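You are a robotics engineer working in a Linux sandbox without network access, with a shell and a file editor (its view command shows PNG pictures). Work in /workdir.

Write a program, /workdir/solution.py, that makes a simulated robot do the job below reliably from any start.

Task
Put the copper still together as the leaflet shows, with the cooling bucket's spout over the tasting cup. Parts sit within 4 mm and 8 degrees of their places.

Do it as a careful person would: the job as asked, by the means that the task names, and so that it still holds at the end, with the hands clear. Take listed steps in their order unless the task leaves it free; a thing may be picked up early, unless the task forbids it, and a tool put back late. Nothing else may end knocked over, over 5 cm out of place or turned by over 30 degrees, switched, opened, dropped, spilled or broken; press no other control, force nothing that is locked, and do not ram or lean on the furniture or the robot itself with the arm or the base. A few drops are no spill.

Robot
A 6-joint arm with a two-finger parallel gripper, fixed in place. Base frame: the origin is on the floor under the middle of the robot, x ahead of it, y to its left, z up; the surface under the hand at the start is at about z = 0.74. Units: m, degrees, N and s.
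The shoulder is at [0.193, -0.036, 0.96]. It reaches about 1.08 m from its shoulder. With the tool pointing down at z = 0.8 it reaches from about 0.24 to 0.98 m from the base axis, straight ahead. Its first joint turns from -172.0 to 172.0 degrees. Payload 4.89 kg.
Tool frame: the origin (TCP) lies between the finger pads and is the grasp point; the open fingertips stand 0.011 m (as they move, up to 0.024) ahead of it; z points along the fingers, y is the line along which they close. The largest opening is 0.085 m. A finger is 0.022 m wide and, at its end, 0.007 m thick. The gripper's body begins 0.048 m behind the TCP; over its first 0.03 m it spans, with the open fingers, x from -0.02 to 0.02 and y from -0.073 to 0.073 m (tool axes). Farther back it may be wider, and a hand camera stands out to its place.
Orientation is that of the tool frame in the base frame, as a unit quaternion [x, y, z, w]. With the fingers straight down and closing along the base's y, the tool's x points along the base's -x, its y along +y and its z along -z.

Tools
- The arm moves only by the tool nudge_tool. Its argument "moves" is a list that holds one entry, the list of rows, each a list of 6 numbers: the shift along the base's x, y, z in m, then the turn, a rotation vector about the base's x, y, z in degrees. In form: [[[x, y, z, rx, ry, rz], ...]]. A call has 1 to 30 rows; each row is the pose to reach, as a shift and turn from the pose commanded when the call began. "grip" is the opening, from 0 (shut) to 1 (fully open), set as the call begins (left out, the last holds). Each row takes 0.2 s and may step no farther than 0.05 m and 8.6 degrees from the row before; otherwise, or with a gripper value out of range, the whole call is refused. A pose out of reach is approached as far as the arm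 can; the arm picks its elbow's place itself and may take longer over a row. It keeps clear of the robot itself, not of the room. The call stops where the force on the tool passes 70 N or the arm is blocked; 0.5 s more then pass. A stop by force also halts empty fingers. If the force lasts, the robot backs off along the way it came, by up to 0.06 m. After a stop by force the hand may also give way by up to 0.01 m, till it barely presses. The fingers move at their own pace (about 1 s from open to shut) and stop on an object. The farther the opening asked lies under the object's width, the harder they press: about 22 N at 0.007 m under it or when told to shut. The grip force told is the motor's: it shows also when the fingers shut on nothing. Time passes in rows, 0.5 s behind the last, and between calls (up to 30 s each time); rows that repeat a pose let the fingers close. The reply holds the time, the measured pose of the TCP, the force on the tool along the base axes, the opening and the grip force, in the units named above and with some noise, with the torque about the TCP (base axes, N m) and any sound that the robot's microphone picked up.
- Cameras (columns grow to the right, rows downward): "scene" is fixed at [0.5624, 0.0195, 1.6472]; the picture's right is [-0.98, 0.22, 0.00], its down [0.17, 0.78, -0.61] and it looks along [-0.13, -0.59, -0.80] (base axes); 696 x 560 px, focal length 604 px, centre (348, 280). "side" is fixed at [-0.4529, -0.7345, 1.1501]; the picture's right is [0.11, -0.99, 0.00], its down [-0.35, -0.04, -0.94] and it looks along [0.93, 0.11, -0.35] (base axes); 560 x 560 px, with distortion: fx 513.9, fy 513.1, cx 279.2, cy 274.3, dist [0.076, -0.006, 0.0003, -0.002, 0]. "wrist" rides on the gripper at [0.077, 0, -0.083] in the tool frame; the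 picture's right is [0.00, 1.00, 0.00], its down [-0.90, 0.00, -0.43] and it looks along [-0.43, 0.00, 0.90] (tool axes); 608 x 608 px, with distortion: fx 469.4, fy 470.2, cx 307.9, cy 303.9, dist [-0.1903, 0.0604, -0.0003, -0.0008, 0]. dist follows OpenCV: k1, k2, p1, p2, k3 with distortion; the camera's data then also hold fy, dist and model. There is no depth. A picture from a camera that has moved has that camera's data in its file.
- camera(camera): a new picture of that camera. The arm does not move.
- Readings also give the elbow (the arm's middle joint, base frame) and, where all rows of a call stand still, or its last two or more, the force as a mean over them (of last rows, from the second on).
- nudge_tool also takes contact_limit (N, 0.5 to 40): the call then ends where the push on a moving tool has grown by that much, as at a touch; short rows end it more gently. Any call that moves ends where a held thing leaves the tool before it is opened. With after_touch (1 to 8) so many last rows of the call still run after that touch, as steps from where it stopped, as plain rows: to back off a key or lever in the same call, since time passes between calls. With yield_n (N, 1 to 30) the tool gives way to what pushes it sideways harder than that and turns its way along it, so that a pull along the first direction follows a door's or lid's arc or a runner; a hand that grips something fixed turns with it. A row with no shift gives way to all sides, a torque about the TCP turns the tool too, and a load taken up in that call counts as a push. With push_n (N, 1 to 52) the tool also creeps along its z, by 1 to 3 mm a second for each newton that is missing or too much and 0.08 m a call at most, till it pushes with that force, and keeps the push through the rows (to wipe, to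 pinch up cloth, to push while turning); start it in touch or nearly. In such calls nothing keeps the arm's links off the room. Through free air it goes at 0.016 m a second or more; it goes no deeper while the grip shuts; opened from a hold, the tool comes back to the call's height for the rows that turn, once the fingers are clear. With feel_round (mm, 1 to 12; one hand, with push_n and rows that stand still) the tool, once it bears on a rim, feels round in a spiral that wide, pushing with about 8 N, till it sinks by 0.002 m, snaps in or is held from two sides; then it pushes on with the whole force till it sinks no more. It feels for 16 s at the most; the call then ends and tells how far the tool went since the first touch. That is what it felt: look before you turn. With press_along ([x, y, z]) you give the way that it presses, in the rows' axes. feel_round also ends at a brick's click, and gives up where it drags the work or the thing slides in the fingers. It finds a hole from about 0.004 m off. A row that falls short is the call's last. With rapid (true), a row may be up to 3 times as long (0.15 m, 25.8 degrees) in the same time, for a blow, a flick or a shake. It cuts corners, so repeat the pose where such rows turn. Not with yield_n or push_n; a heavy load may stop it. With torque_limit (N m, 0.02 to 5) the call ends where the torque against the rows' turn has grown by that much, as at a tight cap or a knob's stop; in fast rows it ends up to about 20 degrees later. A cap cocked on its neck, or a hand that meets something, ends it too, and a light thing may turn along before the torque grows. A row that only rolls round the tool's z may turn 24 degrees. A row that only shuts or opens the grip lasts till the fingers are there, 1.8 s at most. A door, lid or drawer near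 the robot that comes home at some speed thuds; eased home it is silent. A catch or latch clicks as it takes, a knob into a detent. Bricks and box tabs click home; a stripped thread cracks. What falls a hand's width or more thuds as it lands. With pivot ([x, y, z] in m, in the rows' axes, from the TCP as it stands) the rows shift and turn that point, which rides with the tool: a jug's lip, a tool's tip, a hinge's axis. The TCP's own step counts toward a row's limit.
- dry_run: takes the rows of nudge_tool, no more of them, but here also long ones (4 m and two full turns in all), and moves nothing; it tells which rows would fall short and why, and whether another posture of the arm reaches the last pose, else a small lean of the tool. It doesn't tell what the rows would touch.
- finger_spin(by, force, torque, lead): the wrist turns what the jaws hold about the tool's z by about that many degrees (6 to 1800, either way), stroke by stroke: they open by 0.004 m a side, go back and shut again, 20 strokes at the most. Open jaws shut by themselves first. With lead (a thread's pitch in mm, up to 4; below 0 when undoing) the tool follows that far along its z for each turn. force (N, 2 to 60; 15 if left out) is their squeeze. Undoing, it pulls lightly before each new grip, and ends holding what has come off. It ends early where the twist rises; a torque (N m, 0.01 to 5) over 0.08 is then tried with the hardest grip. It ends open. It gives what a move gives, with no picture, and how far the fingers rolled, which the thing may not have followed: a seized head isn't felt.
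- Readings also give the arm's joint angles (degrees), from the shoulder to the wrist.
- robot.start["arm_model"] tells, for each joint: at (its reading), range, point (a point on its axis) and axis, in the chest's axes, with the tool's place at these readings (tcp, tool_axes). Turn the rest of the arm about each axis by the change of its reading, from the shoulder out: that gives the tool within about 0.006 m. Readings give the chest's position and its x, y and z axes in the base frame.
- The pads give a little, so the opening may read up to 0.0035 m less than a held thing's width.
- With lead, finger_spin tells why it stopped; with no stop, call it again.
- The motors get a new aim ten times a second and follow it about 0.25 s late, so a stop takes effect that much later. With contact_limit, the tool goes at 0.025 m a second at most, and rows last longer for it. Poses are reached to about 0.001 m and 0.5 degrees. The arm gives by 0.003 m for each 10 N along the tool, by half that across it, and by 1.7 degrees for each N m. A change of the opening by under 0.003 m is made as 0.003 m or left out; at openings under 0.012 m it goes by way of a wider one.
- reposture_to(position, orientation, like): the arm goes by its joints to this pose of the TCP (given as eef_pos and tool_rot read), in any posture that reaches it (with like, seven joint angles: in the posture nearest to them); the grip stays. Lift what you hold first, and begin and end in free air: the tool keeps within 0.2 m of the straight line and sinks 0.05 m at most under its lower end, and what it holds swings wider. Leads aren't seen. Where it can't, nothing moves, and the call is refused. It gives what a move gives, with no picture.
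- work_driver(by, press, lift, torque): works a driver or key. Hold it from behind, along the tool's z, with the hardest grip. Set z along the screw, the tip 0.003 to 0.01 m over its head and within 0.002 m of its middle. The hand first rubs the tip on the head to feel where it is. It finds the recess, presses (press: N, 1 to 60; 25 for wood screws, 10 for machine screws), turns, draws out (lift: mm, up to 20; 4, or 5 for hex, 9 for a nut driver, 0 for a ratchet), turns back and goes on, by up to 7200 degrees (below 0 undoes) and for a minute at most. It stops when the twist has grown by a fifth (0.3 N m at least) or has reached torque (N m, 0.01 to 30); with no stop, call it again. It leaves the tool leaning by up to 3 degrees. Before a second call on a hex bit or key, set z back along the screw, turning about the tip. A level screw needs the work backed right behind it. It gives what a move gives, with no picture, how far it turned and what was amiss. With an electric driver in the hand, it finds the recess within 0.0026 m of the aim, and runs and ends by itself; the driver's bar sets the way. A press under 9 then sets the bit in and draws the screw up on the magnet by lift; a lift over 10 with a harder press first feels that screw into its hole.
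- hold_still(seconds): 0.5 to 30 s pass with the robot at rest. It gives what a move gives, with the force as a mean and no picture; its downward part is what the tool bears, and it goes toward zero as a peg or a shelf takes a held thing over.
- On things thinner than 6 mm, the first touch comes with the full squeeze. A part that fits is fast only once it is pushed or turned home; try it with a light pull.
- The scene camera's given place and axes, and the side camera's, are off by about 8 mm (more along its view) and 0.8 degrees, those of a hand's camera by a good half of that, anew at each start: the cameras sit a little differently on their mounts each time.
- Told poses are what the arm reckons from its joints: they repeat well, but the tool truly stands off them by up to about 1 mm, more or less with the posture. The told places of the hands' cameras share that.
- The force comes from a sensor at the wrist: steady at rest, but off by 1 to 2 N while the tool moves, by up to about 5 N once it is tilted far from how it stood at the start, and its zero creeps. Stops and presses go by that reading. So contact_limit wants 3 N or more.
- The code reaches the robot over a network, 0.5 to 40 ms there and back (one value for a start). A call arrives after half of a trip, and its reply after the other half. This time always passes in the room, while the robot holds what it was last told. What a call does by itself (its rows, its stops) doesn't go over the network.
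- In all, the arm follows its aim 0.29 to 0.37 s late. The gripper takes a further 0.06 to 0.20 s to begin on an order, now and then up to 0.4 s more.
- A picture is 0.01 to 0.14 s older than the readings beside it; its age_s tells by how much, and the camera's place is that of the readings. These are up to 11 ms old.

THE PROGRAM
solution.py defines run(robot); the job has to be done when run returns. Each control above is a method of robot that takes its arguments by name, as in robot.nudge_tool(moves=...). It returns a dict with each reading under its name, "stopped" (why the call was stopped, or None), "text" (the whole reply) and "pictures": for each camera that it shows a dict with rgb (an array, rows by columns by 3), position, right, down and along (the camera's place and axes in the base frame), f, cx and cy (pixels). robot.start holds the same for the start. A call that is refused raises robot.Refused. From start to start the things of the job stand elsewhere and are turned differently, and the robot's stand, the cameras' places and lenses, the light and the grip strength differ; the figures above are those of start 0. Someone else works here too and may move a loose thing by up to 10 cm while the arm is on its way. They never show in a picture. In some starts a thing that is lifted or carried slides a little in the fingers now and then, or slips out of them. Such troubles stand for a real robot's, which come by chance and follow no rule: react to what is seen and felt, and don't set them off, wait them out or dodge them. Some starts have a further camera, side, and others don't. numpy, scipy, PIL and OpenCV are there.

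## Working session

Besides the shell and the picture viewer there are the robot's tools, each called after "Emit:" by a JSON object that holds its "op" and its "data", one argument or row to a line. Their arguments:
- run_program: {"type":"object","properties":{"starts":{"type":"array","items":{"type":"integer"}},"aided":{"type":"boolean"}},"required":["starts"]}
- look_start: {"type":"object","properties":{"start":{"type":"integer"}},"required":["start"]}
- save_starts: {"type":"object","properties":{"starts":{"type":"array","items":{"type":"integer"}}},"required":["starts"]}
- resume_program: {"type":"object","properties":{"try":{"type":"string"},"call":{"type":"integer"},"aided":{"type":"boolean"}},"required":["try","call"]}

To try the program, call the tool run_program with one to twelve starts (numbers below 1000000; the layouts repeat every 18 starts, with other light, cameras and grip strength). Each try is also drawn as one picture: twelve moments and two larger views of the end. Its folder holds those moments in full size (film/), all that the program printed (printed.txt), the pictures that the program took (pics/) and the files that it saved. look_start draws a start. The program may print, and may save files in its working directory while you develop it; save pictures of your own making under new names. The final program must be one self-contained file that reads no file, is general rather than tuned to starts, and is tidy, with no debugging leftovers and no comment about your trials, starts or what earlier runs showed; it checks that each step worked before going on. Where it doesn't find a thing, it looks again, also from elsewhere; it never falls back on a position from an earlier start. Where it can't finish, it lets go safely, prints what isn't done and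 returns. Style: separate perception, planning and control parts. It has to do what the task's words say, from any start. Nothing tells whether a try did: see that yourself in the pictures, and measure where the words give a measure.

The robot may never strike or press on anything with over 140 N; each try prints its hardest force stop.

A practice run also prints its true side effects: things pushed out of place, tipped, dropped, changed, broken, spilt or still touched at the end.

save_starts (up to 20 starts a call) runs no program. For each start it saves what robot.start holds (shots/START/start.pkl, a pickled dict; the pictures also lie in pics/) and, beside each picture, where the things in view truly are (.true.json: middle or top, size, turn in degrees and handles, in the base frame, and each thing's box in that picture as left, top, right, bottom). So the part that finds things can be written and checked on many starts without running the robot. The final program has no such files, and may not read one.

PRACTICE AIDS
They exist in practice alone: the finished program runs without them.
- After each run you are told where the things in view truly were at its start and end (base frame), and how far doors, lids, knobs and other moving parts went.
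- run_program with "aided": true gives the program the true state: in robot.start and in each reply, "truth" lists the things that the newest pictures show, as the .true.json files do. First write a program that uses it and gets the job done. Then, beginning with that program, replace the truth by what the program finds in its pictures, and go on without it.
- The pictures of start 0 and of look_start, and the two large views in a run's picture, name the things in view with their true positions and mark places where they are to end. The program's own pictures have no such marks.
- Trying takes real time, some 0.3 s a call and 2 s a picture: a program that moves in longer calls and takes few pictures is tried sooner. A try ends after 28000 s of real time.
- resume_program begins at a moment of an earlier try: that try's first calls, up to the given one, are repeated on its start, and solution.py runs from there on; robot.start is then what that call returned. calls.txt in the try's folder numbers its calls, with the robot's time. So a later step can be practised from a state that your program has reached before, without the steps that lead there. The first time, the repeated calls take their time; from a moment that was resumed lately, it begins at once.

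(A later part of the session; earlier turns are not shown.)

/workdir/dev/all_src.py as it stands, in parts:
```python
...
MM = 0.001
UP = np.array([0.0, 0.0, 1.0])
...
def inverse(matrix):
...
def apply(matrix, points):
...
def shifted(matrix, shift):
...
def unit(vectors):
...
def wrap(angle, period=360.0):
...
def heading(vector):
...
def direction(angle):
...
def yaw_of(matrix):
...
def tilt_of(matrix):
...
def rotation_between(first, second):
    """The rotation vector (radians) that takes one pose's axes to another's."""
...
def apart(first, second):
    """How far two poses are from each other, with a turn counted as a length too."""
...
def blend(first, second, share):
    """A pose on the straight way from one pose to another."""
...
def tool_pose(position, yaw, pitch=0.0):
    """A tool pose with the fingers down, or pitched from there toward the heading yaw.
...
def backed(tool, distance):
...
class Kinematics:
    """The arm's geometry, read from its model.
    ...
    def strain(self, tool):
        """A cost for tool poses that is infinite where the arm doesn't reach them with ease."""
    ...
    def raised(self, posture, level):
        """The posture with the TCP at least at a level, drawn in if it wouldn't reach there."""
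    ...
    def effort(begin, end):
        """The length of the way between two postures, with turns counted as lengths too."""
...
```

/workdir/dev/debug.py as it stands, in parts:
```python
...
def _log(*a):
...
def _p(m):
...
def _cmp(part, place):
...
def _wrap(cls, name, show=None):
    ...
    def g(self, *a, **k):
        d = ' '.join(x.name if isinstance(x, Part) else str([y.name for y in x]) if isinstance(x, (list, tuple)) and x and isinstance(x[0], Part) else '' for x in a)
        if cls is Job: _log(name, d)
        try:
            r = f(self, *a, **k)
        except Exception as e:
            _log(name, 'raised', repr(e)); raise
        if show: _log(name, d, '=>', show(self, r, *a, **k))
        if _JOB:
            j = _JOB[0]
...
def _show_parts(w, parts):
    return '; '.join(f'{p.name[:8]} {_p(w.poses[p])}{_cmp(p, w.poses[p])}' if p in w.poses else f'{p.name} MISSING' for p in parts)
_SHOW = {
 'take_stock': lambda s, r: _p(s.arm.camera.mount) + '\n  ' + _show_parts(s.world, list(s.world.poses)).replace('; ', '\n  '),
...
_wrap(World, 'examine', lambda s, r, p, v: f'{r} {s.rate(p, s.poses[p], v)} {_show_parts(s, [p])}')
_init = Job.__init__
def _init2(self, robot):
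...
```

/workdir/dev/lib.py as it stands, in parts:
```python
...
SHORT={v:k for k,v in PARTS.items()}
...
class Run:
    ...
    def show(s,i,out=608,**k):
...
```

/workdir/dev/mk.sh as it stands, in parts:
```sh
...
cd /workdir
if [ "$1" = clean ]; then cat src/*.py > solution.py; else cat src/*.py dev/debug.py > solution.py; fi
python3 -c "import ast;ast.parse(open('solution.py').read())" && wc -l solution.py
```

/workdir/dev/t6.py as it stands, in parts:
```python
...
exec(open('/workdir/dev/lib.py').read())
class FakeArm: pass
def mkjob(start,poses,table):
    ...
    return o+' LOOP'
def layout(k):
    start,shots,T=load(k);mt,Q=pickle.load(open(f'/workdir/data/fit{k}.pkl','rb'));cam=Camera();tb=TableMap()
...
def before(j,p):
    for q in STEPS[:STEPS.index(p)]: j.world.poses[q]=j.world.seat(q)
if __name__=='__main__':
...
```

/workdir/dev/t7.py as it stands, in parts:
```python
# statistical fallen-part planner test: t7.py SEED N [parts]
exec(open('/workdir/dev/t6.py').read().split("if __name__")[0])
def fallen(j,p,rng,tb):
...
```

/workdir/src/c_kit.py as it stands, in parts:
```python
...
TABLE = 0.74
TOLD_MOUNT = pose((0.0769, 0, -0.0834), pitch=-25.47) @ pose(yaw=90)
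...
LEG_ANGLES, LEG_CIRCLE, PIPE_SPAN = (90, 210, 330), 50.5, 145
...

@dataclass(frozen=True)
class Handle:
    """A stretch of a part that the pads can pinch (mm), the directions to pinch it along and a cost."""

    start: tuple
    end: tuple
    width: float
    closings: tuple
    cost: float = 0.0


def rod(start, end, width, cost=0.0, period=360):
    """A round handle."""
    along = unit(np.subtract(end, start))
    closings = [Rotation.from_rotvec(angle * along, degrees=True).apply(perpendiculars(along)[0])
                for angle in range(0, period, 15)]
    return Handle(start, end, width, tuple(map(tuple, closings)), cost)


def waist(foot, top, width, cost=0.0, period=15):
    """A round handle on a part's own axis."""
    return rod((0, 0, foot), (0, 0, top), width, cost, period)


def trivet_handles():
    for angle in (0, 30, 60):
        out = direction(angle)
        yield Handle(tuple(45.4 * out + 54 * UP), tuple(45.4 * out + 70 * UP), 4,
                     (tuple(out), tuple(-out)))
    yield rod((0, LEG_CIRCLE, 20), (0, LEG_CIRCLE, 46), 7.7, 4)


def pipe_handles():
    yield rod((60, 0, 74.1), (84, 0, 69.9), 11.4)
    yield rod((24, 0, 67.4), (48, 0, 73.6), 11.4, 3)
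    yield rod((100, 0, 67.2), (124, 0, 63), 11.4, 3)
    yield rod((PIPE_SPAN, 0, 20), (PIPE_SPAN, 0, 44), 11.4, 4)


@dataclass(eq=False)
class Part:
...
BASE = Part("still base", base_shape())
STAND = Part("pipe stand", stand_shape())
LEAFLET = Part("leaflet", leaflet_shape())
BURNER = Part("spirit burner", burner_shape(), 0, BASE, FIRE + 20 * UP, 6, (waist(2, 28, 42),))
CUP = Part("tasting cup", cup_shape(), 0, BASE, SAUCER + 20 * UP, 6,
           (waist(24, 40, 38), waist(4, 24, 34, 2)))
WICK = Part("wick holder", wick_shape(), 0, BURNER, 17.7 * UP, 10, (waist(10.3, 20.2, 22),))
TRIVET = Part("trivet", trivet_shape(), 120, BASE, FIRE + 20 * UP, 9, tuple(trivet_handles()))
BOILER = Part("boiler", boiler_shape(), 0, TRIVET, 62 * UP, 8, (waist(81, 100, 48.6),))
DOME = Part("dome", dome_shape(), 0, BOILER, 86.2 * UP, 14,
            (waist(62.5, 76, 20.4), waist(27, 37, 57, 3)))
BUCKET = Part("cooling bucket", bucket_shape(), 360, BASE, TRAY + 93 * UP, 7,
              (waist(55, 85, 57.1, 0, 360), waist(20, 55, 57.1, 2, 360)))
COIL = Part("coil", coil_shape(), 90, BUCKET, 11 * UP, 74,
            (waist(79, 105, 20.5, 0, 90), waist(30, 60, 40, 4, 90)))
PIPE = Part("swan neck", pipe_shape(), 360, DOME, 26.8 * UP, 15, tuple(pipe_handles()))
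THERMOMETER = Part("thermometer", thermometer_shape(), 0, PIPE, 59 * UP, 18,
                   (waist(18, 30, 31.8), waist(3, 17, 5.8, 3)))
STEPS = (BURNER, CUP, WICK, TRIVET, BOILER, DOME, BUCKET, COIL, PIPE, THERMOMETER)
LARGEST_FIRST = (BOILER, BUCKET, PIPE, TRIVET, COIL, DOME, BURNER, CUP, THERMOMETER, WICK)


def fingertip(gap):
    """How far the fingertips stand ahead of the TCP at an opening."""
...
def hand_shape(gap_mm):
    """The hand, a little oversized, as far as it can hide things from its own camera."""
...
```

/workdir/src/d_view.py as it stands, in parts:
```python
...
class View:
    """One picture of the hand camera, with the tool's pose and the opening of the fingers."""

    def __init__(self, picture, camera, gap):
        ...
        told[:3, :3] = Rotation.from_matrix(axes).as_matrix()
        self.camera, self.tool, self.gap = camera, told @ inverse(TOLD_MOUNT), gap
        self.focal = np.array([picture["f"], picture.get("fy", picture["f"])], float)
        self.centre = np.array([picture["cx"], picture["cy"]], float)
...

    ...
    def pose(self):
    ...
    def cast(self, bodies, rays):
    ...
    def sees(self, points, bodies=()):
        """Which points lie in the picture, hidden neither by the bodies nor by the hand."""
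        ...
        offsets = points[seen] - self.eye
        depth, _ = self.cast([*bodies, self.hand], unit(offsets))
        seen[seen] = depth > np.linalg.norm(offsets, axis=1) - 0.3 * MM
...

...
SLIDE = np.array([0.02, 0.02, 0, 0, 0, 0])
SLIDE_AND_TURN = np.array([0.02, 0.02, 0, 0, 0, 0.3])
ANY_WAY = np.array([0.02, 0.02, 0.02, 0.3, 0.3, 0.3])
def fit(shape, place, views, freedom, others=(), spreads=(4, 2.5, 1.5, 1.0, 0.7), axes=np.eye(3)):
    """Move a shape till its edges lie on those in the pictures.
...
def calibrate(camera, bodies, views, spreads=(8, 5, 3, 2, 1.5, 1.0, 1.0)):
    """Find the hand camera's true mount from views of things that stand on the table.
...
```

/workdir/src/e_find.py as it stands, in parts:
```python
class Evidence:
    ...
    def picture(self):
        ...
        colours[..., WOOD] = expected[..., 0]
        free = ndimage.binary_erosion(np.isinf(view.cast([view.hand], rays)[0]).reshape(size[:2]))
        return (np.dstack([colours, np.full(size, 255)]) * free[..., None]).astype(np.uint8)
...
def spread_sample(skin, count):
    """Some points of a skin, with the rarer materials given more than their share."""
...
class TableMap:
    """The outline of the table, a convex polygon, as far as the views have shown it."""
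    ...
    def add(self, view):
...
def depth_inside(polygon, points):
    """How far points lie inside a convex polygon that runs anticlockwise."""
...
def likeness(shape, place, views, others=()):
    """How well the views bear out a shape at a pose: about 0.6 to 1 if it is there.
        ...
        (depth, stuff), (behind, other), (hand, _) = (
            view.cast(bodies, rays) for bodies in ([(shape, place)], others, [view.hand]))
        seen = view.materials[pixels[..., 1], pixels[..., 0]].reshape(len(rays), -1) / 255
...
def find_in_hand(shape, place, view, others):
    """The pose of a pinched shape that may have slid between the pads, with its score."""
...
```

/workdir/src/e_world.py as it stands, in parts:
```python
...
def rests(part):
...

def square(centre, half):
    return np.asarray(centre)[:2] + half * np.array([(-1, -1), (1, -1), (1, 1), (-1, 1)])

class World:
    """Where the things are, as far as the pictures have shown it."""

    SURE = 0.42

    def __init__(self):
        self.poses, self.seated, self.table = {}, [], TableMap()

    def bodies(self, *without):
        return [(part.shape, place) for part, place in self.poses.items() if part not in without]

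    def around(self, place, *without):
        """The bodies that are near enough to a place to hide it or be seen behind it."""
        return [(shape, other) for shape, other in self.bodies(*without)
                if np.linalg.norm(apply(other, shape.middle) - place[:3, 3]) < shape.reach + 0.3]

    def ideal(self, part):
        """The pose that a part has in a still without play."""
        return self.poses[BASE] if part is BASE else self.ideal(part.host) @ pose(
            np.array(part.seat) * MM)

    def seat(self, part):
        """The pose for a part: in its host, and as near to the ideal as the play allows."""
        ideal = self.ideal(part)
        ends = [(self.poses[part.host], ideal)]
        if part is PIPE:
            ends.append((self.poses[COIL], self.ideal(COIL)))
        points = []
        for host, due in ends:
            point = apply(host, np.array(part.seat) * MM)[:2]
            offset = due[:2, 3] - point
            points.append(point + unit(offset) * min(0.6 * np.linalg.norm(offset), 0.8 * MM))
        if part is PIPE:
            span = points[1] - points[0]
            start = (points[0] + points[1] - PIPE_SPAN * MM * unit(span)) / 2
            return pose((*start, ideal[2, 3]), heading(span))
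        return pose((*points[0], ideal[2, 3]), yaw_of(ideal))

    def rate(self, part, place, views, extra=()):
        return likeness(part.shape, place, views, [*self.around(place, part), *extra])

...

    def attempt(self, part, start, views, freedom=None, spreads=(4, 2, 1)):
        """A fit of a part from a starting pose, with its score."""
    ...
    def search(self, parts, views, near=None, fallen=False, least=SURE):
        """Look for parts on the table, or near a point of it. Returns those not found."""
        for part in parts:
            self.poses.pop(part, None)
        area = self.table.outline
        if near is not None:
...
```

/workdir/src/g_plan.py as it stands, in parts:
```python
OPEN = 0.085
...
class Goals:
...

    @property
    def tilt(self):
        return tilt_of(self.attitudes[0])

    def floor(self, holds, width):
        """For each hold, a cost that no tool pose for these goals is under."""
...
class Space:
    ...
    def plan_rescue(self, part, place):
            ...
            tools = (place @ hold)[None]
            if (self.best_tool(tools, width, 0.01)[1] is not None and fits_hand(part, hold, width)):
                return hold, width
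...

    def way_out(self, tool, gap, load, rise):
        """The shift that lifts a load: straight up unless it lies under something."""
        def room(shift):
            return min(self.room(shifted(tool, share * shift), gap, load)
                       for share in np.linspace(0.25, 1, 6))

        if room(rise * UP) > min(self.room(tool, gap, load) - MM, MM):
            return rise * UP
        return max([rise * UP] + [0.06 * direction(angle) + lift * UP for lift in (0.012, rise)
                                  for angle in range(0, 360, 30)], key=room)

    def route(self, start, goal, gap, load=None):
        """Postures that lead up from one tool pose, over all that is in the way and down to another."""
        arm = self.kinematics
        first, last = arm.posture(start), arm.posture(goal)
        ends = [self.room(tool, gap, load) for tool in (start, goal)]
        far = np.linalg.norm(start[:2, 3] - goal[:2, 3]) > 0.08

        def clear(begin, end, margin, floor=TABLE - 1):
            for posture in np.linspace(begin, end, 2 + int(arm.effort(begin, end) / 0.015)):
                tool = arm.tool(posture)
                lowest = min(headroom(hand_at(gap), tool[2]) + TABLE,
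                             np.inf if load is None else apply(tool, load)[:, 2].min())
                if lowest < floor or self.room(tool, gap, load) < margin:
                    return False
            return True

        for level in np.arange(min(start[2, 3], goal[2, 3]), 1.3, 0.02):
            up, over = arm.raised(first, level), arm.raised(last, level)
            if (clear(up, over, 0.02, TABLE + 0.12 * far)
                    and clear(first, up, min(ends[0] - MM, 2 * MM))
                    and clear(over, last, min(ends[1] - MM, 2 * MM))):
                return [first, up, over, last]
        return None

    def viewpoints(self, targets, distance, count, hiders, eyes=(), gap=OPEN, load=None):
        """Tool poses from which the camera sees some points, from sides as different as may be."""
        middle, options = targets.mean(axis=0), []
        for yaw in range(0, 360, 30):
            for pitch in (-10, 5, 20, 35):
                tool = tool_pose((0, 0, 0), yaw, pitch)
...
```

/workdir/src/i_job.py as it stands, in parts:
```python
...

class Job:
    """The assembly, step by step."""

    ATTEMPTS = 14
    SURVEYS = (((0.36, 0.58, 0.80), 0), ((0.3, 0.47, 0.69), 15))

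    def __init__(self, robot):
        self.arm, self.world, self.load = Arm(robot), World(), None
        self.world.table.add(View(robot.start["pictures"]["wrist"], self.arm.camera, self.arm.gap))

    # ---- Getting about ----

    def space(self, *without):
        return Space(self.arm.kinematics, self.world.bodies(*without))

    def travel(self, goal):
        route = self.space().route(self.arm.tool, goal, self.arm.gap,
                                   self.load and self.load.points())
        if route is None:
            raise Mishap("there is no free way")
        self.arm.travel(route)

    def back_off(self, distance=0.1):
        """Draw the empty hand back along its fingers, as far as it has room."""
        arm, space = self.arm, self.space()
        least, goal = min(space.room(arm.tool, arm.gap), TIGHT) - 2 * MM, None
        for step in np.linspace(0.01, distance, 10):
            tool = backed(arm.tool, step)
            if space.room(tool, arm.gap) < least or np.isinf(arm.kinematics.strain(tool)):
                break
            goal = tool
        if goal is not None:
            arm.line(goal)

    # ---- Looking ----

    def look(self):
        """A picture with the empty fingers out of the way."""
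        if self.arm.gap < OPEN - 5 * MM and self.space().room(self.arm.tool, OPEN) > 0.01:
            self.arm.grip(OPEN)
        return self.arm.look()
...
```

```bash
cd /workdir && python3 - <<'EOF'
import re
def sub(path, old, new, count=1):
    s=open(path).read()
    assert s.count(old)>=1, (path, old)
    assert count!=1 or s.count(old)==1, (path, old, s.count(old))
    open(path,'w').write(s.replace(old,new))

# ---- View: the hand and what it carries
sub('src/d_view.py','''    """One picture of the hand camera, with the tool's pose and the opening of the fingers."""
''','''    """One picture of the hand camera, with the tool's pose and the bodies that ride with it."""
''')
sub('src/d_view.py','''        self.camera, self.tool, self.gap = camera, told @ inverse(TOLD_MOUNT), gap
''','''        self.camera, self.tool = camera, told @ inverse(TOLD_MOUNT)
        self.hand = [(hand_shape(round(gap / MM)), self.tool)]
''')
sub('src/d_view.py','''    @property
    def hand(self):
        return hand_shape(round(self.gap / MM)), self.tool

''','')
sub('src/d_view.py','[*bodies, self.hand]','[*bodies, *self.hand]')
sub('src/e_find.py','view.cast([view.hand], rays)','view.cast(view.hand, rays)')
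sub('src/e_find.py','others, [view.hand]))','others, view.hand))')

sub('src/c_kit.py','''LARGEST_FIRST = (BOILER, BUCKET, PIPE, TRIVET, COIL, DOME, BURNER, CUP, THERMOMETER, WICK)
''','''LARGEST_FIRST = (BOILER, BUCKET, PIPE, TRIVET, COIL, DOME, BURNER, CUP, THERMOMETER, WICK)
COVERS = {BURNER: (WICK, BOILER), CUP: (BUCKET,), WICK: (BOILER,), TRIVET: (BOILER,),
          BOILER: (DOME,), DOME: (PIPE,), BUCKET: (COIL,), COIL: (PIPE,), PIPE: (THERMOMETER,)}
''')

s=open('src/e_world.py').read()
a=s.index('class World:'); b=s.index('    def attempt(self, part, start')
s=s[:a]+'''class World:
    """Where the things are, as far as the pictures have shown it."""

    SURE = 0.42

    def __init__(self):
        self.poses, self.seated, self.table = {}, set(), TableMap()

    def bodies(self, *without):
        return [(part.shape, place) for part, place in self.poses.items() if part not in without]

    def around(self, place, *without):
        """The bodies that are near enough to a place to hide it or be seen behind it."""
        return [(shape, other) for shape, other in self.bodies(*without)
                if np.linalg.norm(apply(other, shape.middle) - place[:3, 3]) < shape.reach + 0.3]

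    def move(self, part, place):
        """Set a thing's pose. The base takes along the parts that are seated on it."""
        for other in self.seated if part is BASE else ():
            self.poses[other] = place @ inverse(self.poses[BASE]) @ self.poses[other]
        self.poses[part] = place

    def forget(self, part):
        """Strike a thing off as no longer where it was. Returns that pose, if there is one."""
        self.seated.discard(part)
        return self.poses.pop(part, None)

    def next_part(self):
        return next((part for part in STEPS if part not in self.seated), None)

    def topmost(self, part):
        """The seated part that has to come off before a part can be got at, or else that part."""
        return next((self.topmost(other) for other in COVERS.get(part, ()) if other in self.seated),
                    part)

    def ideal(self, part):
        """The pose that a part has in a still without play."""
        if part is BASE:
            return self.poses[BASE]
        return self.ideal(part.host) @ pose(np.array(part.seat) * MM)

    def seat(self, part):
        """The pose for a part: in its host, and as near to the ideal as the play allows."""
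        ideal, points = self.ideal(part), []
        for host in hosts(part):
            due = self.ideal(COIL) if host is COIL else ideal
            point = apply(self.poses.get(host, self.ideal(host)), np.array(part.seat) * MM)[:2]
            offset = due[:2, 3] - point
            points.append(point + unit(offset) * min(0.6 * np.linalg.norm(offset), 0.8 * MM))
        if part is PIPE:
            span = points[1] - points[0]
            start = (points[0] + points[1] - PIPE_SPAN * MM * unit(span)) / 2
            return pose((*start, ideal[2, 3]), heading(span))
        return pose((*points[0], ideal[2, 3]), yaw_of(ideal))

    def in_seat(self, part, place):
        seat = self.seat(part)
        turn = wrap(yaw_of(place) - yaw_of(seat), part.period) if part.period > 90 else 0.0
        return (np.linalg.norm(place[:3, 3] - seat[:3, 3]) < 3 * MM
                and abs(turn) < 5 and tilt_of(place) < 4)

    def rate(self, part, place, views):
        return likeness(part.shape, place, views, self.around(place, part))

    def refine(self, part, place, views, freedom=None, spreads=(4, 2.5, 1.5, 1.0, 0.7)):
        """Fit a part to the views; by default it may slide and turn as it does on a table."""
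        if freedom is None:
            freedom = SLIDE_AND_TURN if part.period or tilt_of(place) > 10 else SLIDE
        return fit(part.shape, place, views, freedom, self.around(place, part), spreads)

    def follow(self, part, views, limit=np.inf):
        """Whether a thing is about where it was. If so, its pose is updated, by a limit at most."""
        before = self.poses[part]
        place = self.refine(part, before, views)
        found = (self.rate(part, place, views) or 0.0) > self.SURE
        if found:
            self.move(part, blend(before, place, min(1.0, limit / (apart(before, place) + 1e-9))))
        return found

    def shows(self, part, views):
        """Whether one of the views would show enough of a thing that is where it is thought to be."""
        place = self.poses[part]
        points = apply(place, spread_sample(part.shape.skin, 40)[:, :3])
        others, enough = self.around(place, part), 0.3 if part is BASE else 0.7
        return any(view.sees(points, others).mean() > enough for view in views)

    def misses(self, part, views):
        """Whether the views show that a thing is not where it was thought to be."""
        if part not in self.poses or not self.shows(part, views):
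            return False
        score = self.rate(part, self.poses[part], views)
        return score is not None and score < 0.15 and not self.follow(part, views)

    def sits(self, part, views):
        """Whether the views show a part level in its seat. If so, its pose is set there."""
        seat = self.seat(part)
        turn = wrap(yaw_of(self.poses[part]) - yaw_of(seat), part.period) if part.period else 0.0
        level = self.refine(part, seat @ pose(yaw=turn), views)
        free = self.refine(part, level, views, ANY_WAY, (6, 4, 2.5, 1.5, 1.0, 0.7))
        score, rival = (self.rate(part, place, views) or 0.0 for place in (level, free))
        found = score > max(self.SURE, 0.85 * rival) and self.in_seat(part, level)
        if found:
            self.poses[part] = level
        return found

'''+s[b:]
s=s.replace('''def square(centre, half):''','''def hosts(part):
    return (DOME, COIL) if part is PIPE else (part.host,)


def square(centre, half):''')
s=s.replace('''        for part in parts:
            self.poses.pop(part, None)
        area = self.table.outline''','''        area = self.table.outline''')
open('src/e_world.py','w').write(s)

# ---- planning
s=open('src/g_plan.py').read()
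a=s.index('    def way_out('); b=s.index('    def viewpoints(')
s=s[:a]+'''    def way_out(self, tool, gap, load, rise):
        """The shift that frees the hand: straight up, unless it or its load lies under something."""
        def room(shift):
            way = [*np.linspace(0.25 * shift, shift, 6), *np.linspace(shift, shift + 0.12 * UP, 7)]
            return min(self.room(shifted(tool, step), gap, load) for step in way)

        if room(rise * UP) > min(self.room(tool, gap, load) - MM, 2 * MM):
            return rise * UP
        shifts = [length * direction(angle) + lift * UP for length in (0.03, 0.06)
                  for lift in (0.012, rise) for angle in range(0, 360, 30)]
        return max([rise * UP, *(shift for shift in shifts if np.isfinite(
            self.kinematics.strain(shifted(tool, shift))))], key=room)

    def arch(self, start, goal, gap, load):
        """Postures that lead up from one tool pose, over all that is in the way, down to another."""
        arm = self.kinematics
        first, last = arm.posture(start), arm.posture(goal)
        ends = [self.room(tool, gap, load) for tool in (start, goal)]
        far = np.linalg.norm(start[:2, 3] - goal[:2, 3]) > 0.08

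        def clear(begin, end, margin, floor=TABLE - 1):
            for posture in np.linspace(begin, end, 2 + int(arm.effort(begin, end) / 0.015)):
                tool = arm.tool(posture)
                lowest = min(headroom(hand_at(gap), tool[2]) + TABLE,
                             np.inf if load is None else apply(tool, load)[:, 2].min())
                if lowest < floor or self.room(tool, gap, load) < margin:
                    return False
            return True

        for level in np.arange(min(start[2, 3], goal[2, 3]), 1.3, 0.02):
            up, over = arm.raised(first, level), arm.raised(last, level)
            if (clear(up, over, 0.02, TABLE + 0.12 * far)
                    and clear(first, up, min(ends[0] - MM, 2 * MM))
                    and clear(over, last, min(ends[1] - MM, 2 * MM))):
                return [first, up, over, last]
        return None

    def route(self, start, goal, gap, load=None):
        """An arch from one tool pose to another, with steps aside at its ends if it needs them."""
        if direct := self.arch(start, goal, gap, load):
            return direct
        ends = [shifted(tool, self.way_out(tool, gap, load, 0.02)) for tool in (start, goal)]
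        middle = self.arch(*ends, gap, load)
        return middle and [self.kinematics.posture(start), *middle, self.kinematics.posture(goal)]

'''+s[b:]
s=s.replace("def viewpoints(self, targets, distance, count, hiders, eyes=(), gap=OPEN, load=None):","def viewpoints(self, targets, distance, count, hiders, eyes, gap, load):")
s=s.replace("            if (self.best_tool(tools, width, 0.01)[1] is not None and fits_hand(part, hold, width)):","            if self.best_tool(tools, width, 0.01)[1] is not None and fits_hand(part, hold, width):")
s=s.rstrip('\n')+'''


@dataclass
class Load:
    """A part in the hand.

    It has the tool's pose in its frame, the pinched width, the tilt that it lay at and a count of
    the tries to seat it.
    """

    part: Part
    hold: np.ndarray
    width: float
    tilt: float
    tries: int = 0

    def place(self, tool):
        return tool @ inverse(self.hold)

    def points(self):
        return apply(inverse(self.hold), self.part.shape.cloud[::7])


class Planner:
    """Chooses what to take, how to hold it and where to leave it."""

    def __init__(self, kinematics, world):
        self.kinematics, self.world = kinematics, world

    def space(self, *without):
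        return Space(self.kinematics, self.world.bodies(*without))

    def seat_goals(self, part):
        return Goals(self.world.seat(part) @ copies(part.period), part.depth * MM + 0.03)

    def table_goals(self, part, place, tilt):
        sites = self.space(part).free_sites(self.world.table.outline, place[:3, 3])
        return put_down_goals(part, tilt, sites)

    def plan(self, part, place, onward=False):
        """How to take a part for its seat or else for the table: the hold and its width, or None.

        To go onward, it must at least end nearer to upright.
        """
        space, tilt = self.space(part), tilt_of(place)
        seat = [self.seat_goals(part)] if part is self.world.next_part() else []
        for goals in (*seat, *self.table_goals(part, place, tilt)):
            if onward and goals.tilt > max(tilt - 10, 5):
                break
            if plan := space.plan_move(part, place, goals, rise_from(part, place)):
                return plan
        return None

    def choose_hold(self, part):
        """What to take for a step, with the hold and its width: the part or one in its way."""
        world = self.world
        first = world.topmost(part)
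        middles = {other: apply(place, other.shape.middle) for other, place in world.poses.items()
                   if other in STEPS and other is not PIPE and other not in world.seated}
        spot = apply(world.poses[first], first.shape.middle)
        gaps = {other: np.linalg.norm(middle - spot) - other.shape.reach
                for other, middle in middles.items() if other is not first}
        for other in (first, *(other for other in sorted(gaps, key=gaps.get) if gaps[other] < 0.1)):
            place = world.poses[other]
            if plan := self.plan(other, place) or self.space(other).plan_rescue(other, place):
                return other, *plan
        return None

    def suited(self, load, tool, goals):
        """The goals that suit a load as it is held, the best first, each at another heading."""
        space, poses = self.space(), goals.poses(load.hold, load.width)
        tools = poses @ load.hold
        costs = 0.1 * np.array([np.linalg.norm(rotation_between(tool, other)) for other in tools])
        while (index := space.best_tool(tools, load.width, goals.rise, extra=costs)[1]) is not None:
            yield poses[index]
            costs[np.sum(poses[:, :3, :3] * poses[index, :3, :3], axis=(1, 2)) > 2.6] = np.inf

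    def choose_rest(self, load, tool):
        """A free place on the table for a load, at best one from which it can be taken onward."""
        for goals in self.table_goals(load.part, load.place(tool), load.tilt):
            if options := list(islice(self.suited(load, tool, goals), 8)):
                return next((goal for goal in options if self.plan(load.part, goal, onward=True)),
                            options[0])
        return None

'''+'\n'
open('src/g_plan.py','w').write(s)

open('src/i_job.py','w').write('''class Job:
    """The assembly, step by step."""

    MOVES_PER_STEP = 30
    TRIES_PER_HOLD = 4
    SURVEYS = (((0.36, 0.58, 0.80), 0), ((0.3, 0.47, 0.69), 15))

    def __init__(self, robot):
        self.arm, self.world, self.load = Arm(robot), World(), None
        self.planner = Planner(self.arm.kinematics, self.world)
        self.world.table.add(View(robot.start["pictures"]["wrist"], self.arm.camera, self.arm.gap))

    # ---- Getting about ----

    def route(self, goal):
        route = self.planner.space().route(self.arm.tool, goal, self.arm.gap,
                                           self.load and self.load.points())
        if route is None:
            raise Mishap("there is no free way")
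        return route

    def travel(self, goal):
        self.arm.travel(self.route(goal))

    def back_off(self, distance=0.1):
        """Draw the empty hand back along its fingers, as far as it has room."""
        arm, space = self.arm, self.planner.space()
        least, goal = min(space.room(arm.tool, arm.gap), TIGHT) - 2 * MM, None
        for step in np.linspace(0.01, distance, 10):
            tool = backed(arm.tool, step)
            if space.room(tool, arm.gap) < least or np.isinf(arm.kinematics.strain(tool)):
                break
            goal = tool
        if goal is not None:
            arm.line(goal)

    # ---- Looking ----

    def look(self):
        """A picture. Empty fingers open for it; of a load it tells how that sits in them."""
        arm, load = self.arm, self.load
        if load is None:
            if arm.gap < OPEN - 5 * MM and self.planner.space().room(arm.tool, OPEN) > 0.01:
                arm.grip(OPEN)
            return arm.look()
        self.check_grip()
        view = arm.look()
        score, place = find_in_hand(load.part.shape, load.place(view.tool), view,
                                    self.world.around(view.tool))
        if score > 0.2:
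            load.hold = inverse(place) @ view.tool
        view.hand.append((load.part.shape, load.place(view.tool)))
        return view

    def visit(self, tool):
        """The pictures from a tool pose: one, or none if the arm doesn't get there."""
        try:
            self.travel(tool)
        except Mishap:
            if self.load is not None:
                self.check_grip()
            return []
        return [self.look()]

    def survey(self, rings, pitch):
        """Pictures from above of the whole table, whose outline grows with them."""
        kinematics, table, space = self.arm.kinematics, self.world.table, self.planner.space()
        stations = [tool for tool in survey_stations(kinematics, rings, pitch)
                    if space.room(tool, OPEN) > 0.025]
        views = []
        while True:
            here = kinematics.posture(self.arm.tool)
            efforts = {index: kinematics.effort(here, kinematics.posture(tool))
                       for index, tool in enumerate(stations) if not views
                       or depth_inside(table.outline, apply(tool, (-0.08, 0, 0.3))) > -0.08}
            if not efforts:
                return views
            for view in self.visit(stations.pop(min(efforts, key=efforts.get))):
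                views.append(view)
                table.add(view)

    def look_round(self, part, place, distance, count, known=()):
        """Pictures of a part's place from other sides than those of the known views."""
        targets = apply(place, spread_sample(part.shape.skin, 60)[:, :3])
        tools = self.planner.space().viewpoints(
            targets, distance, count, self.world.bodies(part), [view.eye for view in known],
            self.arm.gap if self.load else OPEN, self.load and self.load.points())
        return [view for tool in tools for view in self.visit(tool)]

    def look_closely(self, part, count, known=()):
        return self.look_round(part, self.world.poses[part],
                               min(0.19 + 1.3 * part.shape.reach, 0.36), count, known)

    def take_stock(self):
        """Find all the things on the table, and the hand camera's true mount."""
        world, camera, views = self.world, self.arm.camera, []
        for rings, pitch in self.SURVEYS:
            views += self.survey(rings, pitch)
            if not world.search([BASE], views, least=0.25):
                break
        else:
            raise Stuck("the base is not to be seen")
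        world.poses[BASE], = calibrate(camera, world.bodies(), views, (12, 8, 5, 3, 2, 1.5, 1))
        missing = world.search([LEAFLET, STAND], views, least=0.3)
        missing += world.search(LARGEST_FIRST, views)
        near = self.look_round(BASE, world.poses[BASE], 0.33, 5)
        if not world.follow(BASE, near):
            self.relocate(BASE)
            views, near = [], self.look_round(BASE, world.poses[BASE], 0.33, 5)
        world.poses[BASE], = calibrate(camera, [(BASE.shape, world.poses[BASE])], views + near,
                                       (3, 2, 1.5, 1, 1))
        for part in missing:
            self.find(part)
        self.review(near)

    def sweeps(self, part, last):
        """Sets of pictures in which to look for a part: under its last place, then everywhere."""
        if last is not None:
            last, views = shifted(last, (TABLE - last[2, 3]) * UP), []
            for _ in range(2):
                views += self.look_round(part, last, 0.42, 3, views)
                yield views, apply(last, part.shape.middle)
        for rings, pitch in self.SURVEYS:
            yield self.survey(rings, pitch), None

    def find(self, part, last=None):
        """Look for a thing, however it lies, till it is found. Returns the last sweep's pictures."""
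        world, views = self.world, []
        for views, near in self.sweeps(part, last):
            if not world.search([part], views, near, fallen=part in STEPS, least=0.2):
                close = self.look_closely(part, 3)
                if world.examine(part, close) if part in STEPS else world.follow(part, close):
                    break
                world.forget(part)
        return views

    def relocate(self, part):
        """Look for a thing that isn't where it was."""
        world = self.world
        before = world.forget(part)
        self.find(part, before)
        if part is BASE:
            found, world.poses[BASE] = world.forget(BASE), before
            if found is None:
                raise Stuck("the base is not to be seen")
            world.move(BASE, found)

    def confirm(self, part):
        """Look at a part from several sides, and note whether it is in its seat."""
        world, views = self.world, [self.look()]
        for count in (1, 2):
            views += self.look_closely(part, count, views)
            world.follow(BASE, views)
            if world.sits(part, views):
                world.seated.add(part)
                return
        world.seated.discard(part)
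        if not world.examine(part, views):
            self.relocate(part)
        elif world.in_seat(part, world.poses[part]):
            world.seated.add(part)

    def review(self, views):
        """Check the things that the views show. Returns whether one wasn't where it had been."""
        world, moved = self.world, False
        for part in (BASE, STAND, LEAFLET, *STEPS):
            wanted = self.load is None or part is BASE or part in world.seated
            if wanted and world.misses(part, views):
                (self.confirm if part in world.seated else self.relocate)(part)
                moved = True
        return moved

    def check_still(self):
        """Look at the still from all round, and strike off what no longer sits."""
        world = self.world
        views = self.look_round(BOILER, shifted(world.poses[BASE], 0.08 * UP), 0.36, 4)
        self.review(views)
        world.follow(BASE, views)
        for part in STEPS:
            if part in world.seated and world.shows(part, views) and not world.sits(part, views):
                self.confirm(part)

    # ---- Taking a part ----

    def watch(self, part, hold, view):
        """Check that a part which the hand nears, and the things around it, are where they were."""
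        world, planned = self.world, self.world.poses[part] @ hold
        if not world.follow(part, [view]):
            self.back_off()
            self.relocate(part)
            raise Mishap(f"the {part.name} wasn't there")
        if apart(world.poses[part] @ hold, planned) > 0.02 or self.review([view]):
            raise Mishap("something has been moved")

    def reach_for(self, part, hold, width):
        """Bring the open fingers round a part, looking at it on the way."""
        world, arm = self.world, self.arm
        self.travel(backed(world.poses[part] @ hold, APPROACH[-1]))
        self.watch(part, hold, self.look())
        arm.grip(width + PLAY)
        arm.line(backed(world.poses[part] @ hold, APPROACH[2]))
        self.watch(part, hold, arm.look())
        arm.line(backed(world.poses[part] @ hold, APPROACH[2] - 5 * MM))
        tool = world.poses[part] @ hold
        if arm.feel(tool, 3 * MM, 4) and apart(arm.tool, tool) > 2.5 * MM:
            self.back_off()
            self.relocate(part)
            raise Mishap(f"the fingers met something at the {part.name}")

    def take(self, part, hold, width):
        """Grip a part and lift it free."""
        arm = self.arm
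        self.reach_for(part, hold, width)
        arm.grip(width - 15 * MM)
        start, place = arm.tool, self.world.forget(part)
        self.load = Load(part, inverse(place) @ start, width, tilt_of(place))
        self.check_grip()
        lift = self.planner.space().way_out(start, arm.gap, self.load.points(),
                                            rise_from(part, place))
        if arm.feel(shifted(start, lift), 4 * MM, 15):
            self.check_grip()
            arm.feel(start, 2 * MM, 25)
            self.release()
            self.relocate(part)
            raise Mishap(f"the {part.name} was caught on something")
        self.look()

    def holding(self):
        load, arm = self.load, self.arm
        return arm.squeeze > 6 and max(load.width - 11 * MM, MM) < arm.gap < load.width + 7 * MM

    def check_grip(self):
        if not self.holding():
            raise Mishap(f"the {self.load.part.name} is not in the fingers")

    # ---- Leaving a part ----

    def aim(self):
        """Look at the load and its seat. Returns the tool pose that seats it with the least turn."""
        world, load, view = self.world, self.load, self.look()
        for thing in dict.fromkeys((BASE, *hosts(load.part))):
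            world.follow(thing, [view], limit=0.6 * MM)
        seat, period = world.seat(load.part), load.part.period
        turn = yaw_of(load.place(view.tool)) - yaw_of(seat)
        return seat @ pose(yaw=period * round(turn / period) if period else turn) @ load.hold

    def lower(self, tool):
        """Go down gently to about a tool pose, till the load rests."""
        if not self.arm.feel(shifted(tool, 2.5 * MM * UP), 1.5 * MM, 4):
            self.arm.feel(shifted(tool, -5 * MM * UP), 0.6 * MM, 3)

    def seat(self):
        """Put the load into its seat. Returns False, still holding it, if its hold doesn't suit."""
        arm, load, part = self.arm, self.load, self.load.part
        goals = self.planner.seat_goals(part)
        goal = next(self.planner.suited(load, arm.tool, goals), None)
        if goal is None:
            return False
        load.tries += 1
        arm.travel(self.route(shifted(goal @ load.hold, goals.rise * UP))[:-1])
        if self.review([self.look()]):
            raise Mishap("something has been moved")
        self.travel(shifted(goal @ load.hold, goals.rise * UP))
        for height in (8 * MM, 4 * MM):
            tool = self.aim()
            if self.planner.space().room(tool, arm.gap) < 0:
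                raise Mishap(f"the {part.name} has turned in the fingers")
            arm.line(shifted(tool, (part.depth * MM + height) * UP))
        self.lower(tool)
        height = load.place(self.look().tool)[2, 3] - goal[2, 3]
        if height > np.clip(part.depth / 2, 3.5, 6) * MM:
            arm.line(shifted(arm.tool, (goals.rise - height) * UP))
            raise Mishap(f"the {part.name} caught on the rim of its seat")
        self.release()
        self.confirm(part)
        return True

    def set_down(self):
        """Leave the load at a free place on the table, as near to upright as its hold allows."""
        arm, load = self.arm, self.load
        goal = self.planner.choose_rest(load, arm.tool)
        if goal is None:
            raise Stuck(f"there is no way to set the {load.part.name} down")
        self.travel(shifted(goal @ load.hold, HOVER * UP))
        self.look()
        if self.planner.space().room(goal @ load.hold, arm.gap) < 0:
            raise Mishap(f"the {load.part.name} has turned in the fingers")
        arm.line(shifted(goal @ load.hold, 8 * MM * UP))
        self.lower(goal @ load.hold)
        self.release()
        if not self.world.examine(load.part, self.look_closely(load.part, 2)):
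            self.relocate(load.part)

    def release(self):
        self.check_grip()
        arm, load = self.arm, self.load
        self.world.poses[load.part], self.load = load.place(arm.tool), None
        arm.grip(load.width + PLAY)
        self.back_off()

    # ---- The whole job ----

    def recover(self):
        """Learn where a part that has left the fingers has gone, and whether it hit the still."""
        arm, world, load = self.arm, self.world, self.load
        self.load, last, seat = None, load.place(arm.tool), world.seat(load.part)
        arm.grip(load.width + PLAY)
        self.back_off(0.06)
        if np.linalg.norm(last[:2, 3] - seat[:2, 3]) < 0.02:
            world.poses[load.part] = seat
            self.confirm(load.part)
        else:
            self.review(self.find(load.part, last))
        if world.seated and np.linalg.norm(last[:2, 3] - world.poses[BASE][:2, 3]) < 0.25:
            self.check_still()

    def fetch(self, part):
        """Take the part whose turn it is, or first one that is in its way."""
        if part not in self.world.poses:
            self.find(part)
        if part not in self.world.poses:
            raise Stuck(f"the {part.name} is not to be seen")
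        choice = self.planner.choose_hold(part)
        if choice is None:
            raise Stuck(f"there is no way to take the {part.name}")
        self.take(*choice)

    def advance(self, part):
        """Make the next move toward seating a part."""
        load = self.load
        if load is None:
            self.fetch(part)
        elif not self.holding():
            self.recover()
        elif load.part is not part or load.tries >= self.TRIES_PER_HOLD or not self.seat():
            self.set_down()
        elif self.world.next_part() is None:
            self.check_still()

    def assemble(self):
        self.take_stock()
        moves = dict.fromkeys(STEPS, 0)
        while part := self.world.next_part():
            moves[part] += 1
            if moves[part] > self.MOVES_PER_STEP:
                raise Stuck(f"the {part.name} didn't go into its seat")
            try:
                self.advance(part)
            except Mishap as mishap:
                print(f"Step {STEPS.index(part) + 1}: {mishap}.")

    def unload(self):
        """Leave a part that is still in the hand at a free place."""
        if self.load is not None and self.holding():
            self.set_down()

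    def stand_clear(self):
        """Draw the hand away. What it still holds is first lowered till it rests."""
        arm, kinematics = self.arm, self.arm.kinematics
        if self.load is not None and self.holding():
            lowest = apply(arm.tool, self.load.points())[:, 2].min()
            arm.feel(shifted(arm.tool, (TABLE - lowest - 5 * MM) * UP), 2 * MM, 4)
            self.release()
        self.load, here, space = None, kinematics.posture(arm.tool), self.planner.space()
        stations = [tool for tool in survey_stations(kinematics, (0.36,), 0)
                    if space.distance(tool[None, :3, 3], 0.15) >= 0.15]
        self.travel(min(stations, key=lambda tool: kinematics.effort(here, kinematics.posture(tool))))


def run(robot):
    job = Job(robot)
    for stage in (job.assemble, job.unload, job.stand_clear):
        try:
            stage()
        except Exception as reason:  # Whatever ends a stage, the later ones leave things safe.
            print(f"Stopped: {reason}.")
    left = [part.name for part in STEPS if part not in job.world.seated]
    print(f"Not in place: {', '.join(left)}." if left else "The still is assembled.")
''')
EOF
grep -n "view.gap\|\.gap" src/d_view.py src/e_*.py; tail -c 200 src/g_plan.py | cat -A | tail -5; head -5 src/h_arm.py
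```

```text
                return next((goal for goal in options if self.plan(load.part, goal, onward=True)),$
                            options[0])$
        return None$
$
$
# ======================================================================================
# Control
# ======================================================================================

class Mishap(Exception):
```

```bash
cd /workdir && python3 - <<'EOF'
def sub(path, old, new):
    s=open(path).read()
    assert s.count(old)==1, (path, old, s.count(old))
    open(path,'w').write(s.replace(old,new))
sub('src/e_world.py','''            due = self.ideal(COIL) if host is COIL else ideal
            point = apply(self.poses.get(host, self.ideal(host)), np.array(part.seat) * MM)[:2]
            offset = due[:2, 3] - point
''','''            due = self.ideal(host)
            point = apply(self.poses[host] if host in self.seated else due, np.array(part.seat) * MM)
            offset = (apply(due, np.array(part.seat) * MM) - point)[:2]
            point = point[:2]
''')
sub('src/e_world.py','''        ideal, points = self.ideal(part), []
        for host in hosts(part):
            due = self.ideal(host)
            point = apply(self.poses[host] if host in self.seated else due, np.array(part.seat) * MM)
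            offset = (apply(due, np.array(part.seat) * MM) - point)[:2]
            point = point[:2]
''','''        ideal, seat, points = self.ideal(part), np.array(part.seat) * MM, []
        for host in hosts(part):
            due = apply(self.ideal(host), seat)[:2]
            point = apply(self.poses[host], seat)[:2] if host in self.seated else due
            offset = due - point
''')
sub('src/i_job.py','''        if np.linalg.norm(last[:2, 3] - seat[:2, 3]) < 0.02:
''','''        if load.tries and np.linalg.norm(last[:2, 3] - seat[:2, 3]) < 0.02:
''')

s=open('dev/debug.py').read()
a=s.index('_SHOW = {'); b=s.index('_init = Job.__init__')
s=s[:a]+'''def _show_look(s, v):
    l = s.load
    return '' if l is None else f'hold {_p(l.hold)} part {_p(l.place(v.tool))}{_cmp(l.part, l.place(v.tool))}'
_SHOW = {
 'take_stock': lambda s, r: _p(s.arm.camera.mount) + '\\n  ' + _show_parts(s.world, list(s.world.poses)).replace('; ', '\\n  '),
 'confirm': lambda s, r, p, *a: f'{p in s.world.seated} {_show_parts(s.world, [p])} seat {_p(s.world.seat(p))}',
 'find': lambda s, r, p, *a: _show_parts(s.world, [p]),
 'seat': lambda s, r: f'{r}',
 'look': _show_look,
}
for _n, _f in list(vars(Job).items()):
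    if callable(_f) and _n not in ('__init__', 'route', 'travel', 'check_grip', 'aim', 'assemble', 'holding', 'sweeps', 'look_round', 'back_off', 'visit', 'advance', 'review', 'watch', 'look_closely', 'lower'):
        _wrap(Job, _n, _SHOW.get(_n))
_wrap(Planner, 'choose_hold', lambda s, r, p: 'None' if r is None else f'{r[0].name} w{r[2]*1000:.0f} tool {_p(s.world.poses[r[0]] @ r[1])} part {_p(s.world.poses[r[0]])}')
_wrap(Planner, 'choose_rest', lambda s, r, l, t: 'None' if r is None else f'part {_p(r)} tool {_p(r @ l.hold)}')
_wrap(World, 'follow', lambda s, r, p, v, *a, **k: f'{r} {s.rate(p, s.poses[p], v)} {_show_parts(s, [p])}')
_wrap(World, 'pick_out', lambda s, r, p, *a, **k: f'{r[0]:.2f} ' + (_p(r[1]) if r[1] is not None else ''))
_wrap(World, 'examine', lambda s, r, p, v: f'{r} {s.rate(p, s.poses[p], v)} {_show_parts(s, [p])}')
_fih = find_in_hand
def find_in_hand(*a):
    r = _fih(*a); _log(f'in hand {r[0]:.2f}'); return r
'''+s[b:]
s=s.replace("        if cls is Job: _log(name, d)\n","        if cls is Job and name != 'look': _log(name, d)\n")
s=s.replace("        if show: _log(name, d, '=>', show(self, r, *a, **k))\n","        if show and (t := show(self, r, *a, **k)): _log(name, d, '=>', t)\n")
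s=s.replace("            _log(name, 'raised', repr(e)); raise","            _log(name, 'raised', repr(e), '' if isinstance(e, (Mishap, Stuck)) else traceback.format_exc()); raise")
open('dev/debug.py','w').write(s)

s=open('dev/t6.py').read()
a=s.index('class FakeArm'); b=s.index('def layout(k)')
s=s[:a]+'''class FakeJob: pass
def mkjob(start,poses,table):
    j=FakeJob();j.world=World();j.world.poses=dict(poses);j.world.table=table;j.planner=Planner(Kinematics(start),j.world)
    j.tool=tool_pose((0.45,-0.1,1.1),0);j.space=j.planner.space;return j
def chain(j,part,n=8):
    o='';w=j.world;P=j.planner
    for _ in range(n):
        t=time.time();o+=f' [{tilt_of(w.poses[part]):.0f}]'
        c=P.choose_hold(part)
        if c is None: return o+' STUCK'+f' {time.time()-t:.0f}s'
        p,hold,wd=c
        if p is not part: o+=f' ({SHORT[p]})'
        if all(abs(wd-h.width*MM)>1e-6 for h in p.handles): o+=' rescue'
        a=w.poses[p]@hold;r1=j.space().route(j.tool,backed(a,0.13),OPEN);rise=rise_from(p,w.poses[p]);pl=w.forget(p)
        L=Load(p,hold,wd,tilt_of(pl));S=j.space();out=S.way_out(a,wd,L.points(),rise);j.tool=shifted(a,out);g=None
        if p is part: G=P.seat_goals(p);g=next(P.suited(L,j.tool,G),None);rise=G.rise
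        fin=g is not None
        if not fin:
            g=P.choose_rest(L,j.tool);rise=HOVER
            if g is None: w.poses[p]=pl;return o+' NOGOAL'
        b=g@hold;r2=S.route(j.tool,shifted(b,rise*UP),wd,L.points())
        o+=f" w{wd/MM:.0f} {180-tilt_of(a):.0f}>{180-tilt_of(b):.0f} r{S.room(a,wd+PLAY)/MM:.0f}/{S.room(b,wd+PLAY)/MM:.0f}{'' if r1 else ' R1!'}{'' if r2 else ' R2!'}{' aside' if len(r1 or [])>4 or len(r2 or [])>4 else ''}{' side' if abs(out[0])+abs(out[1])>0 else ''} {time.time()-t:.0f}s"
        w.poses[p]=g;j.tool=backed(b,0.1)
        if fin: w.seated.add(p);return o+' OK'
    return o+' LOOP'
'''+s[b:]
s=s.replace("j.world.poses[q]=j.world.seat(q)","j.world.poses[q]=j.world.seat(q);j.world.seated.add(q)")
open('dev/t6.py','w').write(s)
EOF
sed -i 's/ | grep -v "^\\S\* \\S\* \\S\* \\(measure_load.*\*\$"//' dev/lg.sh; cat dev/lg.sh
(python3 dev/t6.py nominal 18 19 20 21 22 23 24 25 26 > /tmp/n1.txt 2>&1 &
python3 dev/t6.py nominal 27 28 29 30 31 32 33 34 35 > /tmp/n2.txt 2>&1 ; wait); cat /tmp/n1.txt /tmp/n2.txt
```

```text
#!/bin/sh
# lg.sh RUN [pattern]: the log without plain moves
d=$(ls -d /workdir/runs/$1* | tail -1)
grep -v "nudge.*{} ->.*[0-9] $" $d/log.txt | grep -v "{'grip'" | sed -e 's/stopped in row \([0-9]*\): the force on the tool changed.*/TOUCH row \1/' -e 's/\(0\.[0-9][0-9]\)[0-9]\{6,\}/\1/g' | cut -c1-${W:-220}
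18 bur w42 0>0 r18/14 2s |cup w38 10>10 r21/14 2s |wic w22 0>0 r17/8 8s |tri w4 0>0 r30/22 1s |boi w49 10>10 r30/30 5s |dom w20 10>10 r30/30 1s |buc w57 0>0 r30/28 2s |coi w20 0>0 r30/17 1s |pip w11 0>0 r30/30 4s |the w32 0>0 r18/20 1s
19 bur w42 20>20 r14/12 4s |cup w38 10>10 r21/14 2s |wic w22 0>0 r17/8 6s |tri w4 0>0 r30/22 0s |boi w49 10>10 r30/30 0s |dom w20 10>10 r30/30 0s |buc w57 0>0 r30/30 0s |coi w20 30>30 r30/15 1s |pip w11 10>10 r30/30 0s |the w32 10>10 r19/17 2s
20 bur w42 20>20 r16/13 1s |cup w38 0>0 r23/12 2s |wic w22 0>0 r17/8 5s |tri w4 0>0 r30/22 0s |boi w49 0>0 r30/30 0s |dom w20 10>10 r30/30 0s |buc w57 0>0 r30/30 0s |coi w20 0>0 r30/17 0s |pip w11 0>0 r30/30 0s |the w32 0>0 r18/20 1s
21 bur w42 0>0 r18/14 1s |cup w38 0>0 r23/12 2s |wic w22 0>0 r16/8 6s |tri w4 0>0 r30/22 0s |boi w49 10>10 r30/30 0s |dom w20 30>30 r30/30 0s |buc w57 0>0 r30/29 0s |coi w20 0>0 r30/17 0s |pip w11 0>0 r30/30 0s |the w32 0>0 r18/20 1s
22 bur w42 0>0 r18/14 1s |cup w38 0>0 r21/12 2s |wic w22 0>0 r17/8 5s |tri w4 0>0 r30/22 0s |boi w49 0>0 r30/30 0s |dom w20 10>10 r30/30 0s |buc w57 0>0 r30/30 0s |coi w20 0>0 r30/17 0s |pip w11 0>0 r30/30 0s |the w32 0>0 r18/20 1s
23 bur w42 0>0 r18/14 2s |cup w38 0>0 r23/12 2s |wic w22 0>0 r17/8 8s |tri w4 0>0 r30/22 0s |boi w49 0>0 r30/30 0s |dom w20 0>0 r30/30 0s |buc w57 0>0 r30/30 0s |coi w20 0>0 r30/17 0s |pip w11 0>0 r30/30 0s |the w32 0>0 r18/20 1s
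24 bur w42 0>0 r18/14 2s |cup w38 0>0 r23/12 2s |wic w22 20>20 r16/5 4s |tri w4 0>0 r30/22 0s |boi w49 30>30 r30/30 0s |dom w20 0>0 r30/30 0s |buc w57 0>0 r30/30 0s |coi w20 0>0 r30/17 0s |pip w11 0>0 r30/30 0s |the w32 0>0 r18/20 0s
25 bur w42 0>0 r18/17 1s |cup w38 0>0 r23/12 2s |wic w22 0>0 r17/8 5s |tri w4 0>0 r30/22 0s |boi w49 0>0 r30/30 0s |dom w20 0>0 r30/30 0s |buc w57 0>0 r30/30 0s |coi w20 0>0 r30/17 0s |pip w11 0>0 r30/30 0s |the w32 0>0 r18/20 1s
26 bur w42 10>10 r17/18 2s |cup w38 0>0 r18/12 2s |wic w22 0>0 r17/8 6s |tri w4 0>0 r30/22 0s |boi w49 20>20 r30/30 0s |dom w20 0>0 r30/30 0s |buc w57 20>20 r30/28 1s |coi w20 0>0 r30/17 1s |pip w11 15>15 r30/30 0s |the w32 0>0 r18/20 1s
27 bur w42 10>10 r17/12 3s |cup w38 0>0 r23/12 2s |wic w22 0>0 r8/6 6s |tri w4 0>0 r30/22 1s |boi w49 10>10 r30/30 5s |dom w20 0>0 r30/30 1s |buc w57 0>0 r30/30 2s |coi w20 0>0 r30/17 1s |pip w11 0>0 r30/30 4s |the w32 0>0 r18/20 1s
28 bur w42 0>0 r18/17 2s |cup w38 0>0 r23/12 2s |wic w22 0>0 r16/8 5s |tri w4 0>0 r30/22 0s |boi w49 10>10 r30/30 0s |dom w20 0>0 r30/30 0s |buc w57 0>0 r30/29 0s |coi w20 0>0 r30/17 0s |pip w11 0>0 r30/30 0s |the w32 0>0 r18/20 1s
29 bur w42 0>0 r18/17 2s |cup w38 0>0 r23/12 2s |wic w22 0>0 r17/8 6s |tri w4 0>0 r30/22 0s |boi w49 0>0 r30/30 0s |dom w20 10>10 r30/30 0s |buc w57 0>0 r30/30 0s |coi w20 0>0 r30/17 0s |pip w11 0>0 r30/30 0s |the w32 0>0 r18/20 1s
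30 bur w42 10>10 r14/12 2s |cup w38 0>0 r23/12 3s |wic w22 0>0 r17/8 7s |tri w4 0>0 r30/22 0s |boi w49 10>10 r30/30 0s |dom w20 30>30 r30/30 0s |buc w57 0>0 r30/30 0s |coi w20 0>0 r30/17 0s |pip w11 0>0 r30/30 1s |the w32 0>0 r13/20 1s
31 bur w42 0>0 r18/14 3s |cup w38 0>0 r23/12 2s |wic w22 0>0 r17/8 9s |tri w4 0>0 r30/22 0s |boi w49 20>20 r30/30 0s |dom w20 0>0 r30/30 0s |buc w57 0>0 r30/30 0s |coi w20 0>0 r30/17 1s |pip w11 0>0 r30/30 0s |the w32 0>0 r17/20 1s
32 bur w42 0>0 r18/14 2s |cup w38 0>0 r21/12 2s |wic w22 0>0 r17/8 7s |tri w4 0>0 r30/22 0s |boi w49 0>0 r30/30 0s |dom w20 10>10 r30/30 0s |buc w57 0>0 r23/30 0s |coi w20 0>0 r30/17 0s |pip w11 0>0 r30/30 0s |the w32 0>0 r18/20 1s
33 bur w42 0>0 r18/17 2s |cup w38 0>0 r23/12 1s |wic w22 0>0 r17/8 7s |tri w4 0>0 r30/22 0s |boi w49 0>0 r30/30 0s |dom w20 0>0 r30/30 0s |buc w57 0>0 r30/30 0s |coi w20 0>0 r30/17 0s |pip w11 0>0 r30/30 0s |the w32 0>0 r18/20 1s
34 bur w42 0>0 r18/14 2s |cup w38 0>0 r23/12 2s |wic w22 10>10 r16/5 5s |tri w4 0>0 r30/22 0s |boi w49 10>10 r30/30 0s |dom w20 20>20 r30/30 0s |buc w57 0>0 r30/29 1s |coi w20 0>0 r30/17 0s |pip w11 0>0 r30/30 0s |the w32 0>0 r17/20 1s
35 bur w42 0>0 r18/17 3s |cup w38 10>10 r21/14 1s |wic w22 0>0 r16/8 5s |tri w4 0>0 r30/22 0s |boi w49 0>0 r30/30 0s |dom w20 10>10 r30/30 0s |buc w57 0>0 r30/30 0s |coi w20 0>0 r30/17 0s |pip w11 0>0 r30/30 0s |the w32 0>0 r18/20 1s
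```

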